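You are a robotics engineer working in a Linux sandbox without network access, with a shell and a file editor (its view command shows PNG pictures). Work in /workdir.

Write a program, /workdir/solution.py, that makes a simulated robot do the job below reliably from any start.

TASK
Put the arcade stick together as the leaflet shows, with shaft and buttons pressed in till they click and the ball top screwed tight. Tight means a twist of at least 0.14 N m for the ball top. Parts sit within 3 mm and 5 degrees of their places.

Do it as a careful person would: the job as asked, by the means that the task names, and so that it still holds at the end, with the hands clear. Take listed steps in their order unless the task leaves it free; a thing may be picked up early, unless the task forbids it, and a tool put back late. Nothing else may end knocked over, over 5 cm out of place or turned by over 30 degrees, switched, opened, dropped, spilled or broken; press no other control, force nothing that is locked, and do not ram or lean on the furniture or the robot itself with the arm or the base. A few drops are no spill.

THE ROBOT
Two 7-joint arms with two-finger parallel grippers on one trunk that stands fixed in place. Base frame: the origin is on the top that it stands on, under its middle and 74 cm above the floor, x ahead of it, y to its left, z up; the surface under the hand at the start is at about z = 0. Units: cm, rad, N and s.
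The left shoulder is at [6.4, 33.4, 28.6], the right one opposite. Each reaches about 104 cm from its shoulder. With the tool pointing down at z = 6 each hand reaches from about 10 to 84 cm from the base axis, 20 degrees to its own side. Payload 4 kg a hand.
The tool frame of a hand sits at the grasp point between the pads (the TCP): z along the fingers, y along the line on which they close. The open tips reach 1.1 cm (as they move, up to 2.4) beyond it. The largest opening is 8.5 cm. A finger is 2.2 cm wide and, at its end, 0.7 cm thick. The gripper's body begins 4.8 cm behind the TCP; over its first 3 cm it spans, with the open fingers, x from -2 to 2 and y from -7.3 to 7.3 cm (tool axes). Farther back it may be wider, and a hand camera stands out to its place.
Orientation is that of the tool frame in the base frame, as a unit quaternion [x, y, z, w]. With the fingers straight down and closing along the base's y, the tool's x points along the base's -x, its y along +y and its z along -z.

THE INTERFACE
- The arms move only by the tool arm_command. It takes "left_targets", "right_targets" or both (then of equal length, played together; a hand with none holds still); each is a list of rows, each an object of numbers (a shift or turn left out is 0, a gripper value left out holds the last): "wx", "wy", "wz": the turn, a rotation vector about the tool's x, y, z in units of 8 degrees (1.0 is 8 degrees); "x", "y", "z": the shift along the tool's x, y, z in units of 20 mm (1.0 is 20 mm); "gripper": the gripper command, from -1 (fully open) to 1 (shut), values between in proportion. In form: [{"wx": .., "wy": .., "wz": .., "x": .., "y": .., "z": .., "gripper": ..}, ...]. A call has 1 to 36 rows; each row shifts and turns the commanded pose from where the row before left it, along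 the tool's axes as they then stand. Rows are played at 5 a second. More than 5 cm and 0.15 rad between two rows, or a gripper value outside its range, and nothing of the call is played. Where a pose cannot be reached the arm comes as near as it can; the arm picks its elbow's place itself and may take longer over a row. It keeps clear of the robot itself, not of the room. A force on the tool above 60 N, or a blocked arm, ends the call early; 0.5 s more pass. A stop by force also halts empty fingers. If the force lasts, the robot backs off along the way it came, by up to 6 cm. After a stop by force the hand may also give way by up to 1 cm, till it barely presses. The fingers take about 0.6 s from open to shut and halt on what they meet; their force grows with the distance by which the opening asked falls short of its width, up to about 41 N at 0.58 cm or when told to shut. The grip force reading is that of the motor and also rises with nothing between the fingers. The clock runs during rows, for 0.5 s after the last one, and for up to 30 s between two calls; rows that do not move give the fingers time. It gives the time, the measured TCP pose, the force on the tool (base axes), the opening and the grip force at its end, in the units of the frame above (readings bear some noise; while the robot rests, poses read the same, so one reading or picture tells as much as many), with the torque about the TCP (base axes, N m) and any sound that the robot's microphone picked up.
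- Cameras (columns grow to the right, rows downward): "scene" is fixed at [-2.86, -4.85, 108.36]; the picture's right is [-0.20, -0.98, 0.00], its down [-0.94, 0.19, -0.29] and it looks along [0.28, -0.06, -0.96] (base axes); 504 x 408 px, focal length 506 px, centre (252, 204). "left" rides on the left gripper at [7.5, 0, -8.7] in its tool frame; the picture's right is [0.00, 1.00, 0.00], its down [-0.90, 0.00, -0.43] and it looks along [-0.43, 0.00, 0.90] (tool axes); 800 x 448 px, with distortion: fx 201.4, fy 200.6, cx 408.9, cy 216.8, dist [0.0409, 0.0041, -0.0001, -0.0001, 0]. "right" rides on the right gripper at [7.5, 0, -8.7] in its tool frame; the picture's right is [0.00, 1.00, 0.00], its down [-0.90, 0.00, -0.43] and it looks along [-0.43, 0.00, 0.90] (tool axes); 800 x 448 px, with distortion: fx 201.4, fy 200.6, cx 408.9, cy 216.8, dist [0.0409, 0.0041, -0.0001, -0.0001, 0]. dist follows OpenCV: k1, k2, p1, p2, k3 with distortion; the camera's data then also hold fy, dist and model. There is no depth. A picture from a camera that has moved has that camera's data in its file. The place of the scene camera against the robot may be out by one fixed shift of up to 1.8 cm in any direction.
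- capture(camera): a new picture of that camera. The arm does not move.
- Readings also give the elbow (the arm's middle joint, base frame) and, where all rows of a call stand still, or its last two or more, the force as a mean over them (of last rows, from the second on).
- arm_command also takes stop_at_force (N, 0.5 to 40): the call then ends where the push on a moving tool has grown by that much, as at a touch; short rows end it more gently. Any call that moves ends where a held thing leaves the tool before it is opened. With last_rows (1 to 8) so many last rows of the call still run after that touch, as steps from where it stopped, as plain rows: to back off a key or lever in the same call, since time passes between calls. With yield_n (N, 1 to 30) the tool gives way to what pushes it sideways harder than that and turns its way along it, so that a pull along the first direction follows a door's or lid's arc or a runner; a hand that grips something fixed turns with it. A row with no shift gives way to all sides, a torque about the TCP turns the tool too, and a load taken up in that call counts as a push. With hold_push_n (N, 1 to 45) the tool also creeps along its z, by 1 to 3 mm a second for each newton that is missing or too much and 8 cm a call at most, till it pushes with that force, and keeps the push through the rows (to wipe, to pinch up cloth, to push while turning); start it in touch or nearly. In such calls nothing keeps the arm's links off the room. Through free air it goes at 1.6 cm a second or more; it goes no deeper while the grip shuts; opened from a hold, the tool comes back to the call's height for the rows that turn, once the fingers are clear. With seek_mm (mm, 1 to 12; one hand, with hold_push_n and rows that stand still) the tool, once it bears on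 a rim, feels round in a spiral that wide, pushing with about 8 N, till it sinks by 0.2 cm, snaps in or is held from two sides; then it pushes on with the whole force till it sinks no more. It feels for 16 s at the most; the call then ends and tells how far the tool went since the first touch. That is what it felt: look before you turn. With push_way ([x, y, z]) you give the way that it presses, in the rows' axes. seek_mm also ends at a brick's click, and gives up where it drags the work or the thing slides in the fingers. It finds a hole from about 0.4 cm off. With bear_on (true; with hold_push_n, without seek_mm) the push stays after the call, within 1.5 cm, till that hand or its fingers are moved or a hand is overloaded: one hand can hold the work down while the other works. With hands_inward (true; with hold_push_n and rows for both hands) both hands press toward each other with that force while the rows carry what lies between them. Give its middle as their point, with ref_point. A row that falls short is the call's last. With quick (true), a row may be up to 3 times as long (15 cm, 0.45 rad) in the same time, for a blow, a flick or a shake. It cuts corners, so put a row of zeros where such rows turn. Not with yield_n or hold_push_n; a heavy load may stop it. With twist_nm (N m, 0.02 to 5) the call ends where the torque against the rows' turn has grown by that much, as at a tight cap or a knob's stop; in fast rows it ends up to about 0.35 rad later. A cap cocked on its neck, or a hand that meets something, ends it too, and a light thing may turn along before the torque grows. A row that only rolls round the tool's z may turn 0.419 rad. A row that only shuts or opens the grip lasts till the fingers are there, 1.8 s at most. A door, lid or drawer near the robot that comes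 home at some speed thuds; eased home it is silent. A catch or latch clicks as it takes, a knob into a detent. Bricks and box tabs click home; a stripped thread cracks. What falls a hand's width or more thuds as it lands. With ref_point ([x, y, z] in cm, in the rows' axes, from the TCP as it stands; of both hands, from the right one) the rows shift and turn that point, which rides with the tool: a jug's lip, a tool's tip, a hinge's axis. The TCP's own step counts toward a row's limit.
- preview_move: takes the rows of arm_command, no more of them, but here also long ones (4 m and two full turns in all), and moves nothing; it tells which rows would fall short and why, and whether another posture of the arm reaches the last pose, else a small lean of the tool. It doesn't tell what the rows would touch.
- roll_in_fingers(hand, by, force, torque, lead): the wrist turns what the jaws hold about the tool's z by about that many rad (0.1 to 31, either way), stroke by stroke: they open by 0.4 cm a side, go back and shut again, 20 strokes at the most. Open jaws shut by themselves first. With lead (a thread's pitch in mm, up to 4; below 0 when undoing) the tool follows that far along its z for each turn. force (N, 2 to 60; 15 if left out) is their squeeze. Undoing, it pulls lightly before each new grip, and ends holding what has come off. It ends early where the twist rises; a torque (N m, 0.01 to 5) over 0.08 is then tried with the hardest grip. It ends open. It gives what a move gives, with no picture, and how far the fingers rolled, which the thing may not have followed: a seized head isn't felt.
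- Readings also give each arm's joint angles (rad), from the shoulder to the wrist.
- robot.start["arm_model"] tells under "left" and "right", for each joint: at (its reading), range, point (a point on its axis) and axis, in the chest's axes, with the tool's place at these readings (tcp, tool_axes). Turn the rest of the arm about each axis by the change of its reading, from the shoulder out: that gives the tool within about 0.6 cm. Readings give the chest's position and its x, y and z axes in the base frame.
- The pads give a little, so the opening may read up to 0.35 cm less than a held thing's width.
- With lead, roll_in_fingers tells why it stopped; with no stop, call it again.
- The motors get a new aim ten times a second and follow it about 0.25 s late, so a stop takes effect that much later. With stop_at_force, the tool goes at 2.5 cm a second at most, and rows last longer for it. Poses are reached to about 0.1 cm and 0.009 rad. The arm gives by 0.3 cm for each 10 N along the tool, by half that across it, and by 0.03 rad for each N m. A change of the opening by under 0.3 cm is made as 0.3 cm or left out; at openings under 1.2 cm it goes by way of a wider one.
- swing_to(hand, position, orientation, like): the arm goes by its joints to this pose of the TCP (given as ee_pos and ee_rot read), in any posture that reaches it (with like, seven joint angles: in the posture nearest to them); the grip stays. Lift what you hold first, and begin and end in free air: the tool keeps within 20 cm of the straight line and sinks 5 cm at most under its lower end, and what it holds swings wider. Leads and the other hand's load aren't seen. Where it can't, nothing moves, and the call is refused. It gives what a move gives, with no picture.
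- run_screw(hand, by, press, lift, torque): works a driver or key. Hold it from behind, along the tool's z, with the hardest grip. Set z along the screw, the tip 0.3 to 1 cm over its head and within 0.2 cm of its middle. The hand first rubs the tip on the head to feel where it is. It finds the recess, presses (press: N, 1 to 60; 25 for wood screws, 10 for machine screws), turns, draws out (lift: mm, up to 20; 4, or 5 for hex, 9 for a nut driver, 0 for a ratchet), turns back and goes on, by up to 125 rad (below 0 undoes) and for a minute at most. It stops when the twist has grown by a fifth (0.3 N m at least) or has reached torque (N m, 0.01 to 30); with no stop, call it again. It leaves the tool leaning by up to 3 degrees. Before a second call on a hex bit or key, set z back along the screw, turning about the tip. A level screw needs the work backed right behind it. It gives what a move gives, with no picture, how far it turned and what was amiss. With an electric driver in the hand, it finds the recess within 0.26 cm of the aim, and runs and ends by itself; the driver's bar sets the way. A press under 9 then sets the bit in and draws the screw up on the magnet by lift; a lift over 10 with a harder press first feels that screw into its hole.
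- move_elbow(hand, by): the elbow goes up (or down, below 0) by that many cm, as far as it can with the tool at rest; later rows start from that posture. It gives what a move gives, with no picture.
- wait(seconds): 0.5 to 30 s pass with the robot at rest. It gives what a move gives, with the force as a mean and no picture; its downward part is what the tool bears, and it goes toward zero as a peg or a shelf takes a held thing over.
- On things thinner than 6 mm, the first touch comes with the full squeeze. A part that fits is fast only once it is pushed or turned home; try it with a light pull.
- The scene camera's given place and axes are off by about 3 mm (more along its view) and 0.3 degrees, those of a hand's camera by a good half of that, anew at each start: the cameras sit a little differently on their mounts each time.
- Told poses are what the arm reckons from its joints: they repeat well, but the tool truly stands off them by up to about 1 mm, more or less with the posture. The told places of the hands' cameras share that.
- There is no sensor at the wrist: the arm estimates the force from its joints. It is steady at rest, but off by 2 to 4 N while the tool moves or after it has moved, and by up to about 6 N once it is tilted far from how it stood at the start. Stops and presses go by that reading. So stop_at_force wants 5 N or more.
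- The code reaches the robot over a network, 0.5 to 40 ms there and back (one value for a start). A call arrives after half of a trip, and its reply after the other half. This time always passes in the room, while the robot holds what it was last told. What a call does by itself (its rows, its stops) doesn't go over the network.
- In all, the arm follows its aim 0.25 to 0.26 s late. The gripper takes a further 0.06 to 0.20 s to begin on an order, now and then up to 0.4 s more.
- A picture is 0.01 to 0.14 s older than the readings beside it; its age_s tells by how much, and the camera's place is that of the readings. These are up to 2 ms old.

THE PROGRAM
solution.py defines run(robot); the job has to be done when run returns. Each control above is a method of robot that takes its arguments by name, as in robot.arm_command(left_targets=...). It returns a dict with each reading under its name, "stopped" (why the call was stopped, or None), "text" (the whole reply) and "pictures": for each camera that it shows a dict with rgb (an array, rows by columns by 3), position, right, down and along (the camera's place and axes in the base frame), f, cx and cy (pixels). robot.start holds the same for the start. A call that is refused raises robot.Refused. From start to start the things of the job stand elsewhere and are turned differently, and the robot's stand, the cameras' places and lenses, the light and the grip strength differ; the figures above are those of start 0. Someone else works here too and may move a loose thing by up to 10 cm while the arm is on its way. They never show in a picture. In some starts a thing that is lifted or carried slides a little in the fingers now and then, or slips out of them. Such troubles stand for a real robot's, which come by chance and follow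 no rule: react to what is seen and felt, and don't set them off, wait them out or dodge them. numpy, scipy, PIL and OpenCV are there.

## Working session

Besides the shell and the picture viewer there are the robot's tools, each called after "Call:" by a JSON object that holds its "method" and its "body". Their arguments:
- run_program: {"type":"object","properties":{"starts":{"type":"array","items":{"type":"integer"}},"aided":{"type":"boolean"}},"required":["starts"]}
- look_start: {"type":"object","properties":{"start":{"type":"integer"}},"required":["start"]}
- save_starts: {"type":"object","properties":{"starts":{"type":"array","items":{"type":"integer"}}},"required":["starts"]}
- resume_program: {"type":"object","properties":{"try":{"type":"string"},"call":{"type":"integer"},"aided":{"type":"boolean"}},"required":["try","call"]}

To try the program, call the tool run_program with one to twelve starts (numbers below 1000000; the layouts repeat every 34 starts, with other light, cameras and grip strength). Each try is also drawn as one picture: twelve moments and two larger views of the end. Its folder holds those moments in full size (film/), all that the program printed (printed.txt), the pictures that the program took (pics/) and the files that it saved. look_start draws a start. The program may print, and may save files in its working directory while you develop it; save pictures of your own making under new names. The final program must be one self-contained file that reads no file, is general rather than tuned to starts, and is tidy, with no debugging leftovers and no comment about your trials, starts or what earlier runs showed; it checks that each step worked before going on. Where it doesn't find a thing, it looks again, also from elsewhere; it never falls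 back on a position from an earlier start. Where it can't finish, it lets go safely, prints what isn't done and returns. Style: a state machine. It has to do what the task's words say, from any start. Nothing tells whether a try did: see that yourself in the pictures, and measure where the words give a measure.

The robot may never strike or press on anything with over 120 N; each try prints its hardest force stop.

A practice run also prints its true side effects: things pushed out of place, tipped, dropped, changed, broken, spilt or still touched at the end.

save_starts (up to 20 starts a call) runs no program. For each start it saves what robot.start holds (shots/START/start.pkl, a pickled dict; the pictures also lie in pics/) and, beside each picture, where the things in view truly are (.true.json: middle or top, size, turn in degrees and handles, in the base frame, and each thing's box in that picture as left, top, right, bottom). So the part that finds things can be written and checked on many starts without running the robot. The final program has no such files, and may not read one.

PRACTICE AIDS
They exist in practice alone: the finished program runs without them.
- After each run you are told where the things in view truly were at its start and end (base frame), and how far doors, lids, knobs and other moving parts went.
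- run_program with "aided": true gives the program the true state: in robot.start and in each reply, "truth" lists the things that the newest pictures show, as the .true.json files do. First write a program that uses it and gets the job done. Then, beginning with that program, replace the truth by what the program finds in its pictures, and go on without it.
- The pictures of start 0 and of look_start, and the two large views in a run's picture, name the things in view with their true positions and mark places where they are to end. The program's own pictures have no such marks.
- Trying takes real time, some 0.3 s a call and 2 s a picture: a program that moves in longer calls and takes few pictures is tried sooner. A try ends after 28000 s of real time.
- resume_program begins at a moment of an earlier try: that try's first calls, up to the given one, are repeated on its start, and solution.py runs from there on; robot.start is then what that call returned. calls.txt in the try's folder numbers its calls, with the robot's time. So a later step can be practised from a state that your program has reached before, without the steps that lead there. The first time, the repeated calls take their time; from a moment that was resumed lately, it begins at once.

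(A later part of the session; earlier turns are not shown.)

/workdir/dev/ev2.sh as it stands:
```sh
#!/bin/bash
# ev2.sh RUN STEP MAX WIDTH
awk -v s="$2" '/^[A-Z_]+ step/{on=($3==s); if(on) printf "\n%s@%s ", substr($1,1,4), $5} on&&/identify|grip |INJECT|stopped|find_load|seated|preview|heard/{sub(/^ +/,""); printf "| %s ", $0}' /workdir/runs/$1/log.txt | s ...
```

Call:
{"method": "run_program", "body": {"starts": [102,103,104,105,106,107,108,109,110,111,112,113], "aided": true}}

```text
start 102: the program ran to its end; ended at 677 s after 377 calls; force stops 0; side effects: none; picture: runs/027_start102/film.png
truly, at the start (base frame, cm): shaft sleeve middle [48.8, -8.3, 1.9], turned -121.0 degrees; dust collar middle [20.0, 20.4, 0.6], turned 111.0 degrees; large arcade button middle [52.0, -43.0, 1.4], turned 36.0 degrees; large arcade button middle [15.6, -36.2, 1.4], turned 90.0 degrees; large arcade button middle [48.6, -31.8, 1.4], turned -52.0 degrees; large arcade button middle [36.2, -28.2, 1.4], turned -134.0 degrees; large arcade button middle [41.9, -44.7, 1.4], turned 118.0 degrees; large arcade button middle [18.6, -46.5, 1.4], turned 55.0 degrees; large arcade button middle [16.2, -3.3, 1.4], turned -51.0 degrees; large arcade button middle [28.7, -36.2, 1.4], turned -113.0 degrees; small arcade button middle [47.8, 24.6, 1.4], turned 87.0 degrees; small arcade button middle [47.5, 14.4, 1.4], turned -98.0 degrees; lever shaft middle [41.7, 29.6, 4.5], turned 91.0 degrees; ball top middle [30.7, 16.2, 1.7], turned -34.0 degrees; leaflet middle [62.5, -2.9, 13.3], turned -89.0 degrees; arcade stick case middle [33.5, -3.6, 2.9], turned -90.0 degrees
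truly, at the end (base frame, cm): shaft sleeve middle [32.3, 5.6, 7.7], turned -123.0 degrees; dust collar middle [32.3, 5.6, 6.4], turned 95.0 degrees; large arcade button middle [29.9, -10.6, 5.2], turned 95.0 degrees; large arcade button middle [29.2, -14.7, 5.2], turned 147.0 degrees; large arcade button middle [28.5, -2.4, 5.2], turned 54.0 degrees; large arcade button middle [33.4, -14.7, 5.2], turned -100.0 degrees; large arcade button middle [34.1, -10.6, 5.2], turned -169.0 degrees; large arcade button middle [29.9, -6.5, 5.2], turned 77.0 degrees; large arcade button middle [32.7, -2.4, 5.2], turned -71.0 degrees; large arcade button middle [34.1, -6.5, 5.2], turned -34.0 degrees; small arcade button middle [40.3, -10.4, 5.2], turned 41.0 degrees; small arcade button middle [40.3, -14.4, 5.2], turned -173.0 degrees; lever shaft middle [32.3, 5.6, 7.1], turned -36.0 degrees; ball top middle [32.3, 5.6, 11.4], turned -128.0 degrees; peg board middle [38.8, 24.1, 1.3], turned -89.0 degrees
The arcade stick is put together.
fitted 14 sim 678 real 2315 0sur 1cho 1ins 1cho 1ins 1cho 1ins 1aim 2aim 9set

start 103: the program ran to its end; ended at 728 s after 391 calls; force stops 0; side effects: none; picture: runs/027_start103/film.png
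truly, at the start (base frame, cm): shaft sleeve middle [46.4, 13.1, 1.9], turned 41.0 degrees; dust collar middle [50.1, 21.8, 0.6], turned 151.0 degrees; large arcade button middle [35.9, -45.4, 1.4], turned -162.0 degrees; large arcade button middle [25.3, -36.7, 1.4], turned -150.0 degrees; large arcade button middle [15.8, -37.6, 1.4], turned -116.0 degrees; large arcade button middle [44.2, -49.3, 1.4], turned 71.0 degrees; large arcade button middle [25.9, -48.3, 1.4], turned -24.0 degrees; large arcade button middle [52.9, -34.1, 1.4], turned 146.0 degrees; large arcade button middle [17.7, -14.1, 1.4], turned -68.0 degrees; large arcade button middle [46.5, -33.4, 1.4], turned 120.0 degrees; small arcade button middle [12.6, -2.5, 1.4], turned -134.0 degrees; small arcade button middle [25.7, 16.4, 1.4], turned 161.0 degrees; lever shaft middle [40.4, 22.5, 4.5], turned 84.0 degrees; ball top middle [32.5, 15.0, 2.7], turned -68.0 degrees; leaflet middle [62.9, -8.0, 13.3], turned -90.0 degrees; arcade stick case middle [33.5, -13.6, 2.9], turned -90.0 degrees
truly, at the end (base frame, cm): shaft sleeve middle [32.4, -4.4, 7.7], turned 0.0 degrees; dust collar middle [32.4, -4.4, 6.4], turned 106.0 degrees; large arcade button middle [29.9, -20.6, 5.2], turned -120.0 degrees; large arcade button middle [34.1, -16.5, 5.2], turned 169.0 degrees; large arcade button middle [28.5, -12.4, 5.2], turned -101.0 degrees; large arcade button middle [33.4, -24.7, 5.2], turned 132.0 degrees; large arcade button middle [34.1, -20.6, 5.2], turned 109.0 degrees; large arcade button middle [29.9, -16.5, 5.2], turned -137.0 degrees; large arcade button middle [32.7, -12.4, 5.2], turned -58.0 degrees; large arcade button middle [29.2, -24.7, 5.2], turned 140.0 degrees; small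 arcade button middle [40.3, -20.4, 5.2], turned -123.0 degrees; small arcade button middle [40.3, -24.4, 5.2], turned 101.0 degrees; ball top middle [32.3, -4.4, 11.4], turned -159.0 degrees; peg board middle [36.8, 17.3, 1.3], turned -96.0 degrees; arcade stick case middle [33.5, -13.6, 2.9], turned -90.0 degrees
The arcade stick is put together.
fitted 14 sim 728 real 2762 0sur 2aim 6set 8cho 8ins 8aim 11car 11ali 11ali 11ins 11ali 11ins

start 104: the program ran to its end; ended at 697 s after 387 calls; force stops 0; side effects: none; picture: runs/027_start104/film.png
truly, at the start (base frame, cm): shaft sleeve middle [44.5, 40.3, 1.9], turned 87.0 degrees; dust collar middle [35.6, 26.6, 1.6], turned 96.0 degrees; large arcade button middle [31.7, -21.9, 1.4], turned 174.0 degrees; large arcade button middle [12.3, 6.9, 1.4], turned -109.0 degrees; large arcade button middle [42.3, -19.0, 1.4], turned -51.0 degrees; large arcade button middle [13.8, -37.0, 1.4], turned -99.0 degrees; large arcade button middle [27.5, -42.2, 1.4], turned 57.0 degrees; large arcade button middle [42.0, -3.8, 1.4], turned 3.0 degrees; large arcade button middle [34.3, -42.4, 1.4], turned 159.0 degrees; large arcade button middle [25.2, -26.8, 1.4], turned -114.0 degrees; small arcade button middle [58.9, 29.5, 1.4], turned -42.0 degrees; small arcade button middle [4.4, 13.6, 1.4], turned -131.0 degrees; lever shaft middle [36.6, 34.8, 4.5], turned 99.0 degrees; ball top middle [10.7, 15.4, 1.7], turned -88.0 degrees; leaflet middle [56.9, 2.1, 13.3], turned -92.0 degrees; peg board middle [34.6, 28.9, 1.3], turned -81.0 degrees
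truly, at the end (base frame, cm): shaft sleeve middle [27.3, 10.6, 7.7], turned 28.0 degrees; dust collar middle [27.3, 10.6, 6.4], turned 66.0 degrees; large arcade button middle [27.7, 2.6, 5.2], turned -162.0 degrees; large arcade button middle [24.2, -9.7, 5.2], turned -139.0 degrees; large arcade button middle [23.5, 2.6, 5.2], turned -7.0 degrees; large arcade button middle [24.9, -1.5, 5.2], turned -18.0 degrees; large arcade button middle [29.1, -5.6, 5.2], turned 128.0 degrees; large arcade button middle [28.4, -9.7, 5.2], turned -85.0 degrees; large arcade button middle [24.9, -5.6, 5.2], turned -122.0 degrees; large arcade button middle [29.1, -1.5, 5.2], turned -24.0 degrees; small arcade button middle [35.3, -5.4, 5.2], turned -74.0 degrees; small arcade button middle [35.3, -9.4, 5.2], turned 139.0 degrees; lever shaft middle [27.3, 10.6, 7.1], turned -25.0 degrees; ball top middle [27.3, 10.6, 11.4], turned 119.0 degrees; peg board middle [34.6, 28.9, 1.3], turned -81.0 degrees
The arcade stick is put together.
fitted 14 sim 696 real 2534 0sur 0cho 0sur 0cho 0ins 0aim 3aim 7set

start 105: the program ran to its end; ended at 670 s after 385 calls; force stops 0; side effects: none; picture: runs/027_start105/film.png
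truly, at the start (base frame, cm): shaft sleeve middle [46.9, 0.1, 1.9], turned 112.0 degrees; dust collar middle [55.3, 31.2, 0.6], turned -102.0 degrees; large arcade button middle [39.8, -20.2, 1.4], turned 125.0 degrees; large arcade button middle [36.5, -27.7, 1.4], turned -86.0 degrees; large arcade button middle [28.5, -25.5, 1.4], turned -85.0 degrees; large arcade button middle [15.4, -30.0, 1.4], turned 84.0 degrees; large arcade button middle [43.8, -39.1, 1.4], turned 138.0 degrees; large arcade button middle [26.6, -14.4, 1.4], turned 50.0 degrees; large arcade button middle [44.6, -26.4, 1.4], turned -175.0 degrees; large arcade button middle [45.5, -13.9, 1.4], turned 84.0 degrees; small arcade button middle [47.5, 39.0, 1.4], turned -21.0 degrees; small arcade button middle [11.2, 18.3, 1.4], turned 129.0 degrees; lever shaft middle [39.5, 42.7, 4.5], turned 70.0 degrees; ball top middle [38.4, 25.1, 1.7], turned 168.0 degrees; arcade stick case middle [33.5, 6.4, 2.9], turned -90.0 degrees; leaflet middle [60.8, 5.2, 13.3], turned -91.0 degrees
truly, at the end (base frame, cm): shaft sleeve middle [32.3, 15.6, 7.7], turned 142.0 degrees; dust collar middle [32.3, 15.5, 6.4], turned -134.0 degrees; large arcade button middle [29.9, -0.6, 5.2], turned 158.0 degrees; large arcade button middle [29.2, -4.7, 5.2], turned -41.0 degrees; large arcade button middle [28.5, 7.6, 5.2], turned -72.0 degrees; large arcade button middle [29.9, 3.5, 5.2], turned 122.0 degrees; large arcade button middle [34.1, -0.6, 5.2], turned 169.0 degrees; large arcade button middle [33.4, -4.7, 5.2], turned 53.0 degrees; large arcade button middle [32.7, 7.6, 5.2], turned -131.0 degrees; large arcade button middle [34.1, 3.5, 5.2], turned 55.0 degrees; small arcade button middle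 [40.3, -0.4, 5.2], turned -84.0 degrees; small arcade button middle [40.3, -4.4, 5.2], turned 49.0 degrees; ball top middle [32.3, 15.6, 11.4], turned 40.0 degrees; peg board middle [34.8, 38.6, 1.3], turned -110.0 degrees
The arcade stick is put together.
fitted 14 sim 670 real 2540 0sur 0cho 0sur 0cho 0ins 0aim 7set

start 106: the program ran to its end; ended at 769 s after 420 calls; force stops 0; side effects: none; picture: runs/027_start106/film.png
truly, at the start (base frame, cm): shaft sleeve middle [20.0, 20.9, 1.9], turned -68.0 degrees; dust collar middle [46.5, 27.9, 0.6], turned 170.0 degrees; large arcade button middle [3.8, -21.0, 1.4], turned 179.0 degrees; large arcade button middle [44.6, -27.5, 1.4], turned 170.0 degrees; large arcade button middle [43.7, -10.1, 1.4], turned -23.0 degrees; large arcade button middle [33.1, -28.0, 1.4], turned -117.0 degrees; large arcade button middle [40.2, -36.4, 1.4], turned 84.0 degrees; large arcade button middle [35.5, -19.8, 1.4], turned -128.0 degrees; large arcade button middle [7.5, -14.4, 1.4], turned 55.0 degrees; large arcade button middle [16.6, -27.3, 1.4], turned -146.0 degrees; small arcade button middle [18.2, 41.4, 1.4], turned -120.0 degrees; small arcade button middle [14.8, 1.3, 1.4], turned -22.0 degrees; lever shaft middle [35.1, 39.5, 4.5], turned 95.0 degrees; ball top middle [4.7, 10.3, 1.7], turned -150.0 degrees; leaflet middle [57.4, 1.4, 13.3], turned -90.0 degrees; arcade stick case middle [28.5, 1.4, 2.9], turned -90.0 degrees
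truly, at the end (base frame, cm): shaft sleeve middle [27.3, 10.6, 7.7], turned -90.0 degrees; dust collar middle [27.2, 10.6, 6.4], turned 121.0 degrees; large arcade button middle [24.9, -5.6, 5.2], turned 133.0 degrees; large arcade button middle [24.2, -9.7, 5.2], turned -101.0 degrees; large arcade button middle [23.5, 2.6, 5.2], turned 5.0 degrees; large arcade button middle [28.4, -9.7, 5.2], turned -89.0 degrees; large arcade button middle [29.1, -5.6, 5.2], turned 139.0 degrees; large arcade button middle [24.9, -1.5, 5.2], turned -99.0 degrees; large arcade button middle [27.7, 2.6, 5.2], turned 83.0 degrees; large arcade button middle [29.1, -1.5, 5.2], turned -69.0 degrees; small arcade button middle [35.3, -5.4, 5.2], turned 169.0 degrees; small arcade button middle [35.3, -9.4, 5.2], turned -99.0 degrees; lever shaft middle [27.3, 10.6, 7.1], turned -45.0 degrees; ball top middle [27.3, 10.6, 11.4], turned 101.0 degrees; peg board middle [32.6, 33.8, 1.3], turned -85.0 degrees
The arcade stick is put together.
fitted 14 sim 769 real 2671 0sur 0set 2cho 2ins 2aim 2aim 3set 8set 9cho 9ins 9aim

start 107: the program ran to its end; ended at 726 s after 411 calls; force stops 0; side effects: none; picture: runs/027_start107/film.png
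truly, at the start (base frame, cm): dust collar middle [61.0, 32.2, 0.6], turned -11.0 degrees; large arcade button middle [42.8, -13.3, 1.4], turned -93.0 degrees; large arcade button middle [48.5, -9.0, 1.4], turned -59.0 degrees; large arcade button middle [14.8, -8.0, 1.4], turned 96.0 degrees; large arcade button middle [39.5, -40.3, 1.4], turned 60.0 degrees; large arcade button middle [34.3, -14.1, 1.4], turned 169.0 degrees; large arcade button middle [21.7, -36.6, 1.4], turned -98.0 degrees; large arcade button middle [42.8, -22.0, 1.4], turned 106.0 degrees; large arcade button middle [14.3, -22.2, 1.4], turned 36.0 degrees; small arcade button middle [27.4, 39.0, 1.4], turned -35.0 degrees; small arcade button middle [29.7, 26.1, 1.4], turned 159.0 degrees; lever shaft middle [43.4, 42.1, 4.5], turned 91.0 degrees; ball top middle [28.2, 32.7, 1.7], turned 151.0 degrees; leaflet middle [62.7, 6.5, 13.3], turned -89.0 degrees; arcade stick case middle [33.5, 6.4, 2.9], turned -90.0 degrees; peg board middle [40.5, 36.6, 1.3], turned -89.0 degrees
truly, at the end (base frame, cm): shaft sleeve middle [32.2, 15.6, 7.7], turned 27.0 degrees; dust collar middle [32.3, 15.6, 6.4], turned -43.0 degrees; large arcade button middle [32.7, 7.6, 5.2], turned -63.0 degrees; large arcade button middle [29.2, -4.7, 5.2], turned -49.0 degrees; large arcade button middle [28.5, 7.6, 5.2], turned 173.0 degrees; large arcade button middle [29.9, 3.5, 5.2], turned 130.0 degrees; large arcade button middle [34.1, -0.6, 5.2], turned -174.0 degrees; large arcade button middle [33.4, -4.7, 5.2], turned -3.0 degrees; large arcade button middle [29.9, -0.6, 5.2], turned 123.0 degrees; large arcade button middle [34.1, 3.5, 5.2], turned 156.0 degrees; small arcade button middle [40.3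, -0.4, 5.2], turned -102.0 degrees; small arcade button middle [40.3, -4.4, 5.2], turned 145.0 degrees; ball top middle [32.3, 15.6, 11.4], turned 52.0 degrees; peg board middle [40.5, 36.6, 1.3], turned -89.0 degrees
The arcade stick is put together.
fitted 14 sim 726 real 2669 0sur 3rec 3cho 3ins 5set 8cho 8ins 8aim 9aim 11set 13set

start 108: the program ran to its end; ended at 765 s after 434 calls; force stops 0; side effects: none; picture: runs/027_start108/film.png
truly, at the start (base frame, cm): shaft sleeve middle [48.0, 20.2, 1.9], turned 70.0 degrees; dust collar middle [39.1, 10.7, 0.6], turned 87.0 degrees; large arcade button middle [58.7, -46.4, 1.4], turned -119.0 degrees; large arcade button middle [43.8, -34.6, 1.4], turned -135.0 degrees; large arcade button middle [50.2, -47.8, 1.4], turned -60.0 degrees; large arcade button middle [37.8, -52.4, 1.4], turned -127.0 degrees; large arcade button middle [36.5, -31.2, 1.4], turned 119.0 degrees; large arcade button middle [17.1, -30.7, 1.4], turned 78.0 degrees; large arcade button middle [23.5, -30.8, 1.4], turned -35.0 degrees; small arcade button middle [16.8, -15.0, 1.4], turned 22.0 degrees; small arcade button middle [18.5, 15.8, 1.4], turned -69.0 degrees; lever shaft middle [40.7, 28.8, 4.5], turned 88.0 degrees; ball top middle [10.7, 0.6, 1.7], turned -121.0 degrees; leaflet middle [60.6, -15.4, 13.3], turned -89.0 degrees; arcade stick case middle [33.5, -8.6, 2.9], turned -90.0 degrees; peg board middle [37.4, 23.5, 1.3], turned -92.0 degrees
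truly, at the end (base frame, cm): shaft sleeve middle [32.3, 0.6, 7.7], turned 30.0 degrees; dust collar middle [32.2, 0.5, 6.4], turned 72.0 degrees; large arcade button middle [32.7, -7.4, 5.2], turned -58.0 degrees; large arcade button middle [34.1, -11.5, 5.2], turned -20.0 degrees; large arcade button middle [28.5, -7.4, 5.2], turned 94.0 degrees; large arcade button middle [33.4, -19.7, 5.2], turned -10.0 degrees; large arcade button middle [34.1, -15.6, 5.2], turned -66.0 degrees; large arcade button middle [29.9, -15.6, 5.2], turned 77.0 degrees; large arcade button middle [29.2, -19.7, 5.2], turned -19.0 degrees; small arcade button middle [40.3, -15.4, 5.2], turned 53.0 degrees; small arcade button middle [40.3, -19.4, 5.2], turned -153.0 degrees; ball top middle [32.3, 0.6, 11.4], turned 138.0 degrees; leaflet middle [60.6, -15.4, 13.3], turned -89.0 degrees; peg board middle [37.4, 23.5, 1.3], turned -92.0 degrees
The arcade stick is put together.
fitted 14 sim 765 real 2674 0sur 1cho 1ins 2set 2los 2see 2sur 2cho 2ins 2aim 2gra 2car 6set 8cho 8ins 8aim 8set 8cho 8ins 8aim

start 109: the program ran to its end; ended at 669 s after 367 calls; force stops 0; side effects: none; picture: runs/027_start109/film.png
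truly, at the start (base frame, cm): shaft sleeve middle [2.5, 8.0, 2.9], turned -55.0 degrees; large arcade button middle [27.8, -39.1, 1.4], turned -138.0 degrees; large arcade button middle [50.3, -33.1, 1.4], turned -26.0 degrees; large arcade button middle [37.2, -26.6, 1.4], turned -105.0 degrees; large arcade button middle [47.1, -13.8, 1.4], turned 74.0 degrees; large arcade button middle [51.4, -22.9, 1.4], turned -40.0 degrees; large arcade button middle [38.7, -48.6, 1.4], turned 27.0 degrees; large arcade button middle [43.0, -18.7, 1.4], turned -55.0 degrees; small arcade button middle [10.9, -13.2, 1.4], turned -99.0 degrees; small arcade button middle [19.8, 19.7, 1.4], turned -171.0 degrees; lever shaft middle [0.9, 21.8, 4.5], turned 133.0 degrees; ball top middle [5.7, 14.5, 2.7], turned 53.0 degrees; leaflet middle [50.2, 6.1, 13.3], turned -45.0 degrees; arcade stick case middle [26.2, -7.1, 2.9], turned -45.0 degrees
truly, at the end (base frame, cm): shaft sleeve middle [18.8, -1.5, 7.7], turned -84.0 degrees; dust collar middle [18.8, -1.6, 6.4], turned -143.0 degrees; large arcade button middle [24.8, -6.9, 5.2], turned -71.0 degrees; large arcade button middle [28.7, -8.8, 5.2], turned -149.0 degrees; large arcade button middle [31.6, -11.7, 5.2], turned -27.0 degrees; large arcade button middle [34.0, -15.1, 5.2], turned -94.0 degrees; large arcade button middle [21.8, -9.8, 5.2], turned 154.0 degrees; large arcade button middle [25.7, -11.7, 5.2], turned -12.0 degrees; large arcade button middle [28.6, -14.6, 5.2], turned 87.0 degrees; large arcade button middle [31.0, -18.0, 5.2], turned -37.0 degrees; small arcade button middle [35.8, -7.1, 5.2], turned -63.0 degrees; small arcade button middle [38.7, -10.0, 5.2], turned 148.0 degrees; lever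 shaft middle [18.9, -1.5, 7.1], turned 113.0 degrees; ball top middle [18.9, -1.5, 11.4], turned -40.0 degrees; leaflet middle [50.2, 6.1, 13.3], turned -45.0 degrees
The arcade stick is put together.
fitted 14 sim 669 real 2430 0sur 2cho 2ins 2aim 2set 2cho 2ins 2aim

start 110: the program ran to its end; ended at 742 s after 419 calls; force stops 0; side effects: none; picture: runs/027_start110/film.png
truly, at the start (base frame, cm): shaft sleeve middle [17.0, 13.9, 1.9], turned 101.0 degrees; dust collar middle [17.6, 40.2, 0.6], turned -52.0 degrees; large arcade button middle [27.8, -38.2, 1.4], turned 36.0 degrees; large arcade button middle [57.7, -24.5, 1.4], turned 64.0 degrees; large arcade button middle [43.7, -21.6, 1.4], turned 98.0 degrees; large arcade button middle [25.5, -15.7, 1.4], turned -121.0 degrees; large arcade button middle [16.8, -6.4, 1.4], turned -177.0 degrees; large arcade button middle [37.6, -13.1, 1.4], turned 40.0 degrees; large arcade button middle [27.0, -26.5, 1.4], turned -3.0 degrees; large arcade button middle [40.6, -28.4, 1.4], turned 5.0 degrees; small arcade button middle [25.4, 45.3, 1.4], turned -50.0 degrees; small arcade button middle [26.5, 38.4, 1.4], turned -102.0 degrees; lever shaft middle [45.3, 38.1, 4.5], turned 89.0 degrees; ball top middle [28.5, 27.4, 1.7], turned 9.0 degrees; leaflet middle [61.4, 7.6, 13.3], turned -92.0 degrees; arcade stick case middle [33.5, 6.4, 2.9], turned -90.0 degrees
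truly, at the end (base frame, cm): shaft sleeve middle [32.2, 15.7, 7.7], turned 97.0 degrees; dust collar middle [32.1, 15.7, 6.4], turned -119.0 degrees; large arcade button middle [32.7, 7.6, 5.2], turned 93.0 degrees; large arcade button middle [29.2, -4.7, 5.2], turned 98.0 degrees; large arcade button middle [28.5, 7.6, 5.2], turned -168.0 degrees; large arcade button middle [29.9, 3.5, 5.2], turned -101.0 degrees; large arcade button middle [34.1, -0.6, 5.2], turned -101.0 degrees; large arcade button middle [33.4, -4.7, 5.2], turned 38.0 degrees; large arcade button middle [29.9, -0.6, 5.2], turned 11.0 degrees; large arcade button middle [34.1, 3.5, 5.2], turned 79.0 degrees; small arcade button middle [40.3, -0.3, 5.2], turned -123.0 degrees; small arcade button middle [40.3, -4.3, 5.2], turned -160.0 degrees; lever shaft middle [32.2, 15.6, 7.1], turned -23.0 degrees; ball top middle [32.2, 15.6, 11.4], turned -88.0 degrees; peg board middle [42.3, 32.7, 1.3], turned -91.0 degrees; leaflet middle [61.4, 7.6, 13.3], turned -92.0 degrees
The arcade stick is put together.
fitted 14 sim 742 real 2892 0sur 1ali 1ins 1ali 1ins 2set 9ali 9ins 9ali 9ins 12set

start 111: the program ran to its end; ended at 854 s after 476 calls; force stops 0; side effects: none; picture: runs/027_start111/film.png
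truly, at the start (base frame, cm): shaft sleeve middle [47.3, 10.1, 1.9], turned 44.0 degrees; dust collar middle [25.8, 35.8, 0.6], turned -35.0 degrees; large arcade button middle [9.0, -16.4, 1.4], turned 177.0 degrees; large arcade button middle [24.5, -32.8, 1.4], turned -119.0 degrees; large arcade button middle [23.7, -17.7, 1.4], turned -175.0 degrees; large arcade button middle [44.4, -27.7, 1.4], turned -90.0 degrees; large arcade button middle [48.8, 5.2, 1.4], turned -157.0 degrees; large arcade button middle [38.3, -15.7, 1.4], turned 131.0 degrees; large arcade button middle [18.1, 14.8, 1.4], turned 20.0 degrees; large arcade button middle [47.8, -13.3, 1.4], turned 29.0 degrees; small arcade button middle [47.9, 22.6, 1.4], turned 144.0 degrees; small arcade button middle [54.3, 32.8, 1.4], turned 132.0 degrees; lever shaft middle [39.2, 44.5, 4.5], turned 94.0 degrees; ball top middle [27.7, 25.8, 1.7], turned -11.0 degrees; arcade stick case middle [33.5, 6.4, 2.9], turned -90.0 degrees; leaflet middle [62.4, 6.4, 13.3], turned -90.0 degrees
truly, at the end (base frame, cm): shaft sleeve middle [32.4, 15.6, 7.7], turned 62.0 degrees; dust collar middle [32.3, 15.6, 6.4], turned -81.0 degrees; large arcade button middle [29.9, -0.6, 5.2], turned -153.0 degrees; large arcade button middle [34.1, 3.5, 5.2], turned -44.0 degrees; large arcade button middle [34.1, -0.6, 5.2], turned -116.0 degrees; large arcade button middle [33.4, -4.7, 5.2], turned -102.0 degrees; large arcade button middle [28.5, 7.6, 5.2], turned -147.0 degrees; large arcade button middle [29.9, 3.5, 5.2], turned 161.0 degrees; large arcade button middle [32.7, 7.6, 5.2], turned 5.0 degrees; large arcade button middle [29.2, -4.7, 5.2], turned 18.0 degrees; small arcade button middle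 [40.3, -0.4, 5.2], turned 160.0 degrees; small arcade button middle [40.3, -4.4, 5.2], turned 115.0 degrees; lever shaft middle [32.3, 15.6, 7.1], turned -118.0 degrees; ball top middle [32.3, 15.6, 11.4], turned -101.0 degrees; peg board middle [36.7, 38.8, 1.3], turned -86.0 degrees
The arcade stick is put together.
fitted 14 sim 854 real 2962 0sur 1cho 1ins 3ali 3ins 8aim 10los 10see 10sur 10cho 10ins 10cho 10ins 10cho 10ins 10aim 10aim 10aim 10aim 10gra 10car 10set 10cho 10ins 10aim 10rec 10cho 10ins 10rec 10cho 10ins 10aim 10gra 10car 10set 10cho 10ins 10aim 10gra 10car 12ali 12car 12ali 12ins

start 112: the program ran to its end; ended at 806 s after 450 calls; force stops 0; side effects: none; picture: runs/027_start112/film.png
truly, at the start (base frame, cm): shaft sleeve middle [27.1, 18.0, 1.9], turned 112.0 degrees; dust collar middle [20.7, 17.7, 0.6], turned 94.0 degrees; large arcade button middle [47.4, -34.8, 1.4], turned 63.0 degrees; large arcade button middle [15.1, -20.2, 1.4], turned 122.0 degrees; large arcade button middle [17.4, -52.1, 1.4], turned 156.0 degrees; large arcade button middle [56.8, -40.9, 1.4], turned -106.0 degrees; large arcade button middle [34.9, -52.1, 1.4], turned -138.0 degrees; large arcade button middle [47.3, -45.9, 1.4], turned -105.0 degrees; large arcade button middle [12.7, -40.1, 1.4], turned -7.0 degrees; large arcade button middle [23.6, -37.3, 1.4], turned 95.0 degrees; small arcade button middle [24.0, 8.1, 1.4], turned 143.0 degrees; small arcade button middle [51.5, 21.6, 1.4], turned 161.0 degrees; lever shaft middle [40.9, 23.5, 4.5], turned 83.0 degrees; ball top middle [35.7, 5.0, 1.7], turned -180.0 degrees; leaflet middle [62.7, -11.4, 13.3], turned -90.0 degrees; peg board middle [37.3, 18.4, 1.3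], turned -97.0 degrees
truly, at the end (base frame, cm): shaft sleeve middle [32.3, -4.5, 7.7], turned 101.0 degrees; dust collar middle [32.3, -4.5, 6.4], turned 66.0 degrees; large arcade button middle [29.9, -20.6, 5.2], turned 94.0 degrees; large arcade button middle [29.2, -24.7, 5.2], turned 139.0 degrees; large arcade button middle [28.5, -12.4, 5.2], turned -157.0 degrees; large arcade button middle [29.9, -16.5, 5.2], turned -78.0 degrees; large arcade button middle [34.1, -20.6, 5.2], turned -62.0 degrees; large arcade button middle [33.4, -24.7, 5.2], turned -71.0 degrees; large arcade button middle [32.7, -12.4, 5.2], turned 68.0 degrees; large arcade button middle [34.1, -16.5, 5.2], turned -171.0 degrees; small arcade button middle [40.3, -20.4, 5.2], turned 101.0 degrees; small arcade button middle [40.3, -24.4, 5.2], turned 162.0 degrees; lever shaft middle [32.3, -4.4, 7.1], turned -36.0 degrees; ball top middle [32.3, -4.4, 11.4], turned -26.0 degrees; peg board middle [37.3, 18.4, 1.3], turned -97.0 degrees; leaflet middle [62.7, -11.4, 13.3], turned -90.0 degrees
The arcade stick is put together.
fitted 14 sim 806 real 2773 0sur 2cho 2ins 2aim 2set 2cho 2ins 2aim 9aim 13car 13ali 13ins 13thr 13car 13ali 13ins 13thr 13car 13set 13aim 13car 13set 13aim 13car 13ali 13ins 13thr

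start 113: the program ran to its end; ended at 659 s after 371 calls; force stops 0; side effects: none; picture: runs/027_start113/film.png
truly, at the start (base frame, cm): shaft sleeve middle [33.4, 37.0, 1.9], turned -65.0 degrees; dust collar middle [46.7, 40.7, 0.6], turned 91.0 degrees; large arcade button middle [20.2, -33.1, 1.4], turned 167.0 degrees; large arcade button middle [36.3, -36.5, 1.4], turned 92.0 degrees; large arcade button middle [41.8, -24.7, 1.4], turned 164.0 degrees; large arcade button middle [33.4, -25.5, 1.4], turned 30.0 degrees; large arcade button middle [47.8, -7.2, 1.4], turned 102.0 degrees; large arcade button middle [14.1, 2.4, 1.4], turned 7.0 degrees; large arcade button middle [48.6, -21.6, 1.4], turned 59.0 degrees; large arcade button middle [49.1, -32.8, 1.4], turned 111.0 degrees; small arcade button middle [11.1, 18.1, 1.4], turned -136.0 degrees; small arcade button middle [21.5, 39.0, 1.4], turned -156.0 degrees; lever shaft middle [39.1, 28.5, 4.5], turned 94.0 degrees; ball top middle [48.1, 20.7, 1.7], turned -145.0 degrees; leaflet middle [62.9, -3.9, 13.3], turned -90.0 degrees; arcade stick case middle [33.5, -3.6, 2.9], turned -90.0 degrees
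truly, at the end (base frame, cm): shaft sleeve middle [32.3, 5.6, 7.7], turned -128.0 degrees; dust collar middle [32.2, 5.6, 6.4], turned 36.0 degrees; large arcade button middle [32.7, -2.4, 5.2], turned -146.0 degrees; large arcade button middle [34.1, -6.5, 5.2], turned -149.0 degrees; large arcade button middle [34.1, -10.6, 5.2], turned 179.0 degrees; large arcade button middle [29.9, -6.5, 5.2], turned 60.0 degrees; large arcade button middle [28.5, -2.4, 5.2], turned 101.0 degrees; large arcade button middle [33.4, -14.7, 5.2], turned -34.0 degrees; large arcade button middle [29.9, -10.6, 5.2], turned 34.0 degrees; large arcade button middle [29.2, -14.7, 5.2], turned 155.0 degrees; small arcade button middle [40.3, -10.4, 5.2], turned 177.0 degrees; small arcade button middle [40.3, -14.4, 5.2], turned 40.0 degrees; ball top middle [32.3, 5.6, 11.4], turned 160.0 degrees; peg board middle [36.6, 22.7, 1.3], turned -86.0 degrees
The arcade stick is put together.
fitted 14 sim 659 real 2547 0sur 0aim 2cho 2ins 2aim 2set 2cho 2ins 2aim
```

```bash
cd /workdir; echo 111; dev/ev2.sh 027_start111 10 30 150 | tail -n +3; echo 112; dev/ev2.sh 027_start112 13 30 150 | grep -v "^AIM"; echo 103; dev/ev2.sh 027_start103 11 30 200 | tail -n +3; echo 110; dev/ev2.sh 027_start110 1 30 170 | tail -n +3
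```

```text
111
CARR@284 | 286 372.3 arm_ l n12 p[39.44 30.26 14.64] y174.6/0.2/-0.7 F[-1 1 -1] g0.00  7  the held thing left the tool; the commanded pose is now the 
LOST@286 
INSP@320 | left cost 33.4 p[47.41 30.25 2.83] yp[156. 10.] 
AIM@323 | left cost 29.0 p[45.78 30.99 2.58] yp[156. 0.] 
AIM@326 | left cost 16.7 p[47.72 29.94 2.71] yp[135. 10.] 
AIM@329 | left cost 32.2 p[47.68 30.16 2.82] yp[149. 10.] 
AIM@332 | left cost 31.8 p[47.61 30.1 2.83] yp[149. 10.] 
SET_@338 
INSP@343 | left cost 7.8 p[24.74 -19.08 2.85] yp[-160. 30.] 
AIM@346 | 347 preview n8 left hand would fall short: row 6, 7, 8 (row 6: the arm would meet the other arm; short by 1.0 cm and 0.0 rad; no clear postu
RECO@347 
INSP@348 | 349 preview n30 left hand would fall short: row 29, 30 (row 29: the arm would meet the other arm; short by 2.9 cm and 0.0 rad; no clear pos
RECO@349 
INSP@350 | left cost 29.3 p[25.24 -18.83 2.58] yp[21. 0.] 
AIM@353 | left cost 35.5 p[24.77 -18.97 2.83] yp[20. 10.] 
SET_@359 
INSP@364 | left cost 8.9 p[35.42 -15.71 2.85] yp[14. 30.] 
AIM@368 | left cost 8.9 p[35.47 -15.78 2.85] yp[13. 30.] 
ALIG@377 | foot [3.74 0. 4.93]->[3.8 -0.05 4.95] slant -60.2->-60.1 s0.63 ~  err[0.07 -0.02 -0.1 ] tilt 2 
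INSE@379 | 382 522.0 arm_ l n9 p[33.92 17.23 11.46] y-134.8/-60.2/0.1 F[0 -1 0] g0.88 sf7  6  | 383 525.1 arm_ l n4 p[33.98 17.32 9.25] y-134.8/-61.0/
112
INSP@343 | red mid[25.76 5.02 1.7 ] ax[0. -0. 1.] s0.79~ err[-0.04 -0.28 -0.1 ] tilt 64 | right cost 0.2 p[25.76 5.02 2.82] yp[-90. 0.] 
ALIG@354 | foot [0.06 -0. 2.71]->[0.11 -0.01 2.71] slant 0.1->0.1 s0.73 ~ err[-0.09 -0.25 -0.08] tilt 65 
INSE@355 | 359 470.9 arm_ r n5 p[32.17 -4.64 13.22] y-105.1/-0.2/0.3 F[1 1 0] g3.43 sf7  5  
ALIG@364 | foot [0.11 -0.01 2.71]->[0.19 0.09 2.71] slant 0.1->0.1 s0.75 ~ err[-0.15 -0.21 -0.09] tilt 64 
INSE@365 | 368 482.6 arm_ r n5 p[31.96 -4.57 13.21] y-173.8/0.1/-0.1 F[1 1 2] g3.43 sf7  5  
ALIG@373 | foot [0.19 0.09 2.71]->[0.18 0.07 2.71] slant 0.1->0.1 s0.75 ~ err[-0.22 -0.24 -0.02] tilt 64 
INSE@374 | 377 496.4 arm_ r n5 p[31.92 -4.62 13.21] y-165.3/0.3/0.0 F[0 0 2] g3.43 sf7  5  
SET_@380 
INSP@385 | red mid[23.81 9.75 1.7 ] ax[0. -0. 1.] s0.73~ err[-0.19 -0.15 -0. ] tilt 83 
SET_@415 
INSP@421 | red mid[45.17 -60.09 1.7 ] ax[0. -0. 1.] s0.73~ err[-0.03 -0.09 -0. ] tilt 0 | right cost 0.1 p[45.17 -60.09 2.82] yp[60. 0.] 
ALIG@432 | foot [-0.01 0.01 2.78]->[-0.24 0.07 2.78] slant 0.1->0.1 s0.79 ~ err[-0.07 -0.1 0.01] tilt 1 
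INSE@433 | 436 587.2 arm_ r n5 p[32.37 -4.42 13.18] y-165.1/0.3/0.0 F[0 4 2] g3.49 sf7  5  
THRE@436 | 439 592.9 arm_ r n8 p[32.31 -4.57 13.18] y126.3/0.3/0.1 F[1 2 0] g3.49 sf6  4  
SCRE@440 | 443 787.3 roll r n0 p[32.26 -4.46 12.73] y-179.5/-0.2/-0.5 F[0 2 2] g5.03 {'by': 20, 'force': 20, 'torque': 0.35, 'lead': 1.0} fingers roll
CHEC@446 | refine: seated s0.58 dz -0.13 ~ err[-0.1 -0.21 -0.08] tilt 0 
103
ALIG@312 | foot [-0.05 0. 4.43]->[-0.06 0. 4.46] slant 0.1->-4.6 s0.38 ~ shaft sleeve err[0.01 0.11 -0.22] tilt 0 
ALIG@315 | foot [-0.06 0. 4.46]->[-0.1 0.02 4.49] slant -4.6->-3.7 s0.46 ~ shaft sleeve err[0.03 0.13 -0.21] tilt 5 
INSE@316 | 319 422.3 arm_ l n22 p[31.95 -4.85 13.87] y45.0/-4.6/-0.0 F[-3 1 0] g1.29 sf7  10  | 320 425.7 arm_ l n4 p[31.98 -4.69 12.67] y45.0/-4.8/-0.0 F[-1 0 -1] g1.29 {'hold_push_n': 10, 'seek_mm':
ALIG@322 | foot [-0.1 0.02 4.49]->[-0.06 0.02 4.52] slant -3.7->-5.6 s0.47 ~ shaft sleeve err[0.1 0.14 -0.28] tilt 4 
INSE@323 | 326 433.4 arm_ l n22 p[31.96 -4.88 13.87] y45.0/-5.0/0.0 F[-2 0 -1] g1.29 sf7  10  | 327 438.1 arm_ l n4 p[31.99 -4.71 12.67] y44.9/-5.5/0.1 F[0 0 1] g1.29 {'hold_push_n': 10, 'seek_mm': 4}
ALIG@329 | foot [-0.06 0.02 4.52]->[-0.07 0.03 4.54] slant -5.6->-7.8 s0.43 ~ shaft sleeve err[0.14 0.22 -0.31] tilt 4 
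INSE@330 | 333 446.4 arm_ l n22 p[31.91 -4.83 12.99] y44.9/-7.8/0.3 F[-1 0 -1] g1.29 sf7  13  | 334 459.5 arm_ l n4 p[31.95 -4.69 12.18] y44.5/-6.9/-0.4 F[0 -1 -2] g1.29 {'hold_push_n': 10, 'seek_mm':
CHEC@337 | refine: seated s0.83 dz 0.08 ~ shaft sleeve err[-0.08 -0.1 0.08] tilt 0 
110
ALIG@61 | foot [0.49 0. 3.36]->[0.5 0.05 3.42] slant -14.9->-14.3 s0.73 ~ small button err[-0.06 0.16 -0.11] tilt 0 
INSE@62 | 65 78.3 arm_ l n6 p[40.46 -4.63 8.94] y105.2/-15.2/-0.1 F[1 1 2] g2.73 sf7  6  
ALIG@67 | foot [0.5 0.05 3.42]->[0.49 0.06 3.44] slant -14.3->-12.6 s0.87 ~ small button err[-0.03 0.08 -0.05] tilt 0 
INSE@68 | 71 84.5 arm_ l n6 p[40.41 -4.54 8.92] y105.1/-12.6/-0.0 F[1 0 1] g2.73 sf7  6  
ALIG@73 | foot [0.49 0.06 3.44]->[0.43 0.07 3.43] slant -12.6->-11.3 s0.85 ~ small button err[-0.07 0.1 -0.06] tilt 2 
PRES@79 | 82 96.7 arm_ l n4 p[40.18 -3.86 9.17] y105.0/-12.4/-0.1 F[-4 6 25] g0.00 {'hold_push_n': 25} heard: snap 
```

```bash
cd /workdir; for f in $(awk 'length>120{print FILENAME":"FNR}' src/*.py); do sed -n "${f#*:}p" ${f%:*}; done; cat src/30_view.py
```

```text
    like_ground = (np.abs(tint[..., 0] - 0.06) < 0.17) & (np.abs(tint[..., 1] - 0.08) < 0.24) & (tint[..., 2] > -1) & clear
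             if scene.shapes(spot.colour) and scene.inside_table(spot.middle) > 1.5 and not scene.is_holder(spot.middle)]
                and (PLAIN.index(other.colour), other.area) > (PLAIN.index(spot.colour), spot.area) for other in others):
    return [spot for spot in patches(view, masks[step.colour] & panel, step.colour, PANEL - 0.5, thinnest) if spot.area > 1.8]
    """The thin grey streaks round a point that look most like the fallen shaft, which is too shiny to have an outline."""
NUDGES = np.array([(0, 0, 0), (0, 0, 0), (.12, 0, 0), (-.12, 0, 0), (0, .12, 0), (0, -.12, 0), (.25, 0, 0), (-.25, 0, 0)])
        found = placing(hand, load, [self.scene.entry(self.step)], pitch, heights, now, 1.5 if load.shape is BALL else 2.7)
        """A pose that stands the held part on a free place, as upright as the hand can. A slanted shaft is laid flat."""
        shapes, levels = [self.step.shape] if guess.on_panel else self.scene.shapes(guess.colour), self.scene.levels(near)
        parts = [part for part in self.scene.parts if part.colour == step.colour and (part.shape is step.shape or not part.sure)]
        sightings = [Part(step.shape, step.colour, spot.middle - step.shape.height / 2 * UP, UP, spot.weight) for spot in spots]
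# ------------------------------------------------------------------ pictures


class View:
    """One picture of a hand camera, and where that camera was."""

    def __init__(self, picture, tool, gap, mount, blinds=()):
        self.image = cv2.GaussianBlur(np.asarray(picture["rgb"], np.float32), (0, 0), 0.7)
        self.level = cv2.GaussianBlur(self.image.mean(2), (0, 0), 4) + 25
        self.focal = np.array([picture["f"], picture.get("fy", picture["f"])])
        self.centre = np.array([picture["cx"], picture["cy"]])
        self.dist = np.array(picture.get("dist", np.zeros(5)), float)
        self.told = Pose(np.array(picture["position"], float),
                         np.array([picture[k] for k in ("right", "down", "along")], float).T)
        self.tool = tool
        self.remount(mount)
        pads, links = finger_blocks(gap)
        hand = [carried(points, tool) for points in pads + links + [PALM]]
        self.clear = ~self.mask(hand + list(blinds), 2)
        self.clear[[0, 1, -2, -1]] = self.clear[:, [0, 1, -2, -1]] = False

    def remount(self, mount):
        """Correct the told place of the camera by a small shift and turn."""
        self.eye = self.told.p + self.told.R @ mount[:3]
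        self.axes = self.told.R @ turn(mount[3:])

    def project(self, points):
        q = (points - self.eye) @ self.axes
        xy = q[..., :2] / np.maximum(q[..., 2:], 1e-3)
        r2 = np.minimum((xy * xy).sum(-1, keepdims=True), 9)
        return xy * (1 + r2 * (self.dist[0] + r2 * self.dist[1])) * self.focal + self.centre

    def ray(self, pixel):
        bent = xy = (np.asarray(pixel, float) - self.centre) / self.focal
        for _ in range(12):
            r2 = (xy * xy).sum(-1, keepdims=True)
            xy = bent / (1 + r2 * (self.dist[0] + r2 * self.dist[1]))
        return unit(xy @ self.axes[:, :2].T + self.axes[:, 2])

    def on_level(self, pixel, z):
        ray = self.ray(pixel)
        return self.eye + ray * (z - self.eye[2]) / np.minimum(ray[..., 2:], -1e-3)

    def scale(self, points):
        """Pixels to the cm at these points."""
        return self.focal[0] / np.maximum((points - self.eye) @ self.axes[:, 2], 1e-3)

    @staticmethod
    def sample(layer, pixels):
        """Values of a picture at pixels given as rows x columns x 2; 0 outside it."""
        where = np.clip(pixels, -1e4, 1e4).astype(np.float32)
        return cv2.remap(layer, where[..., 0], where[..., 1], cv2.INTER_LINEAR)

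    def shows(self, pixels, clear=None):
        clear = self.clear if clear is None else clear
        i = np.clip(np.rint(pixels), 0, np.array(clear.shape[::-1]) - 1).astype(int)
        return clear[i[..., 1], i[..., 0]]

    def mask(self, solids, grow):
        """The pixels that convex solids cover."""
        covered = np.zeros(self.image.shape[:2], np.uint8)
        for points in solids:
            q = (points - self.eye) @ self.axes
            ahead = points[q[:, 2] > 0.2 * np.linalg.norm(q, axis=1)]
            if len(ahead) > 2:
                cv2.fillConvexPoly(covered, cv2.convexHull(self.project(ahead).astype(np.int32)), 1)
        return cv2.dilate(covered, np.ones((2 * grow + 1, 2 * grow + 1), np.uint8)) > 0

    def normals(self, points, tangents):
        """Pixels of points on an edge, and the edge's normals in the picture."""
        pixels = self.project(points)
        along = unit(self.project(points + 0.01 * tangents) - pixels)
        return pixels, along[..., ::-1] * (1, -1)

    def edges(self, pixels, normals, reach, brightening=False):
        """Seek the nearest clear edge along each normal: its offset, and whether there is one."""
        t = np.arange(-reach - 1.5, reach + 1.6, 0.5)
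        where = pixels[:, None] + t[:, None] * normals[:, None]
        values = self.sample(self.image, where)
        if brightening:
            dark = values.min(2)
            slope = dark[:, 2:] - dark[:, :-2]
        else:
            slope = np.sqrt(((values[:, 2:] - values[:, :-2]) ** 2).mean(2))
        slope /= self.sample(self.level, pixels[:, None]) + 1e-3
        before, here, after = slope[:, :-2], slope[:, 1:-1], slope[:, 2:]
        t = t[2:-2]
        peak = (here >= before) & (here > after) & (here > 0.022) & self.shows(where[:, 2:-2])
        best = np.argmax(peak * np.sqrt(np.abs(here)) * np.exp(-0.5 * (t / reach) ** 2), 1)
        row = np.arange(len(pixels))
        a, b, c = before[row, best], here[row, best], after[row, best]
        offset = t[best] + 0.25 * np.clip((a - c) / np.minimum(a - 2 * b + c, -1e-6), -1, 1)
        return offset, peak[row, best] & self.shows(pixels)
```

```bash
cd /workdir; sed -n 1,156p src/40_fixed.py
```

```text
# -------------------------------------------- finding case, leaflet and board

PLAN_ORIGIN = np.array([-25.0, -80.0])      # corner of the top-down maps
PLAN_SIZE = np.array([115.0, 160.0])


def plan_points(per_cm, z):
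    """Base-frame points of a top-down map whose columns run along x and rows along y."""
    xs, ys = (PLAN_ORIGIN[k] + np.arange(PLAN_SIZE[k] * per_cm) / per_cm for k in (0, 1))
    return np.dstack(np.meshgrid(xs, ys) + (np.full((len(ys), len(xs)), z),))


def best_match(plan, pattern, radius, per_cm, yaws):
    """Where a pattern, given as a function of its own x and y, fits a top-down map best."""
    steps = np.arange(-radius * per_cm, radius * per_cm + 1) / per_cm
    x, y = np.meshgrid(steps, steps)
    best = (-np.inf, None)
    for yaw in yaws:
        c, s = np.cos(yaw), np.sin(yaw)
        fit = cv2.filter2D(plan, -1, pattern(c * x + s * y, c * y - s * x).astype(np.float32),
                           borderType=cv2.BORDER_CONSTANT)
        _, top, _, at = cv2.minMaxLoc(fit)
        if top > best[0]:
            best = (top, Frame(*(PLAN_ORIGIN + np.array(at) / per_cm), yaw))
    return best


def contrast(inner, outer):
    return inner / inner.sum() - outer / outer.sum()


def panel_pattern(x, y):
    marks = (np.abs(y - 5.6) < 0.5) & (np.abs(x + 5.5) < 8.3)
    for step, radius in HOLES.items():
        marks |= np.hypot(x - step.place[0], y - step.place[1]) < radius
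    return contrast((np.abs(x) < 14.2) & (np.abs(y) < 9.2) & ~marks, marks)


def panel_edges(fitted):
    """Points on the panel's sharp edges, tangents with the bright side to their right, and the ways they face."""
    rings = [(step.place, radius, 0) for step, radius in HOLES.items() if step not in fitted]
    rings += [(step.place, step.shape.radius, 0.8) for step in fitted
              if step.shape is COLLAR or step in HOLES and step.colour not in ("white", "yellow")]
    if not any(step.shape is COLLAR for step in fitted):
        rings.append((LEVER, 1.2, 0))
    spokes = circle(1, 24)
    points = [np.array([*place, PANEL]) + radius * spokes for place, radius, _ in rings]
    bright, facing = [spokes] * len(rings), [unit(UP + flank * spokes) for _, _, flank in rings]
    along, across, stripe = span(-14, 14, 0.7), span(-9, 9, 0.7), span(-13.4, 2.2, 0.7)
    for xs, ys, side in ((along, [9.62], (0, -1)), (along, [-9.62], (0, 1)),
                         ([14.62], across, (-1, 0)), ([-14.62], across, (1, 0)),
                         (stripe, [6.0], (0, 1)), (stripe, [5.2], (0, -1))):
        points.append(grid(xs, ys, [PANEL]))
        bright.append(np.tile((*side, 0), (len(points[-1]), 1)))
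        facing.append(np.tile(UP, (len(points[-1]), 1)))
    return np.concatenate(points), np.cross(np.concatenate(bright), UP), np.concatenate(facing)


def fit_case(views, case, fitted, reaches, mount=None, blinds=()):
    """Lay the panel's edges onto the pictures. With a mount, refine that camera's mount too.

    Gives the case, the mount and the share of the edges in view that were met.
    """
    points, tangents, facing = panel_edges(fitted)
    clears = [view.clear & ~view.mask(blinds, 2) for view in views]
    x = np.r_[case, [] if mount is None else mount]
    spread = np.r_[0.2, 0.2, 0.2, 0.004, 0.004, 0.004]

    def errors(x):
        out = []
        for view, (chosen, pixels, normals) in zip(views, seen):
            if mount is not None:
                view.remount(x[3:])
            out.append(((view.project(Frame(*x[:3]).world(points[chosen])) - pixels) * normals).sum(1))
        return np.concatenate(out)

    def cost(x):
        prior = (x[:3] - case) / (1, 1, 0.1)
        return np.r_[errors(x) / 0.4, prior, [] if mount is None else x[3:] / spread]

    for reach in reaches:
        seen, expected, frame = [], 0, Frame(*x[:3])
        for view, clear in zip(views, clears):
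            world = frame.world(points)
            pixels, normals = view.normals(world, tangents @ frame.R.T)
            steep = (unit(view.eye - world) @ frame.R * facing).sum(1) > 0.35
            inside = np.flatnonzero(view.shows(pixels, clear) & steep)
            if len(inside):
                pixels, normals = pixels[inside], normals[inside]
                offset, found = view.edges(pixels, normals, reach, brightening=True)
                seen.append((inside[found], (pixels + offset[:, None] * normals)[found], normals[found]))
            else:
                seen.append((inside, pixels[:0], normals[:0]))
            expected += len(inside)
        if sum(len(s[0]) for s in seen) < 25:
            return case, mount, 0.0
        x = least_squares(cost, x, loss="cauchy", x_scale="jac", max_nfev=12).x
    met = np.count_nonzero(np.abs(errors(x)) < 1.0) / expected
    return Frame(*x[:3]), None if mount is None else x[3:], met


def find_case(views, fitted):
    """Seek the panel's pattern of holes in each picture till its edges bear a find out."""
    points = plan_points(2, PANEL)
    finds = []
    for view in views:
        pixels = view.project(points)
        shown = view.shows(pixels).astype(np.float32)
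        plan = np.log(view.sample(view.image, pixels).min(2) + 25)
        around = cv2.blur(plan * shown, (25, 25)) / (cv2.blur(shown, (25, 25)) + 1e-3)
        plan = np.clip(plan - around, -0.5, 0.25) * shown
        finds.append((*best_match(plan, panel_pattern, 18, 2, np.radians(np.arange(0, 360, 5))), view))
        if finds[-1][0] > 0.42:
            break
    for _, case, view in sorted(finds, key=lambda find: -find[0]):
        case, _, met = fit_case([view], case, fitted, (4, 3, 2))
        if met > 0.6:
            return case
    return None


def leaflet_face(u, w):
    return np.c_[u, w * np.sin(LEAFLET_LEAN), w * np.cos(LEAFLET_LEAN)]


def find_leaflet(views, case):
    """Seek the leaflet's drawings behind the case. Its frame is at the foot of its face."""
    spots = grid(span(-20, 20, 1.6), span(1, 26, 1.4))
    ink = np.zeros(len(spots))
    for darkness, corners in LEAFLET_INK:
        shape = np.array(corners, np.float32)
        ink[[cv2.pointPolygonTest(shape, tuple(s), False) > 0 for s in spots]] = darkness
    face = leaflet_face(*spots.T)
    layers = [np.log(cv2.GaussianBlur(view.image[..., 0], (0, 0), 2) + 25) for view in views]

    def agreement(frames):
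        world = np.array([frame.world(face) for frame in frames])
        both = inks = greys = count = 0
        for view, layer in zip(views, layers):
            pixels = view.project(world)
            shown = view.shows(pixels)
            n = shown.sum(1, keepdims=True) + 1e-6
            a, b = shown * ink, shown * -view.sample(layer, pixels)
            a, b = (shown * (v - v.sum(1, keepdims=True) / n) for v in (a, b))
            both, inks, greys = both + (a * b).sum(1), inks + (a * a).sum(1), greys + (b * b).sum(1)
            count = count + n[:, 0]
        return both / np.sqrt(inks * greys + 1e-6) * np.minimum(count / 300, 1)

    frames = [Frame(*case.world((u, v, 0))[:2], case.yaw + a)
              for u, v, a in grid(span(-20, 20, 2), span(10, 30, 1.7), span(-0.3, 0.3, 0.15))]
    for step in (1.0, 0.5, 0.25, 0.1):
        best = frames[np.argmax(agreement(frames))]
        frames = [Frame(*(best + step * d * (1, 1, 0.06))) for d in grid(*[range(-2, 3)] * 3)]
    return best if agreement([best])[0] > 0.6 else None
```

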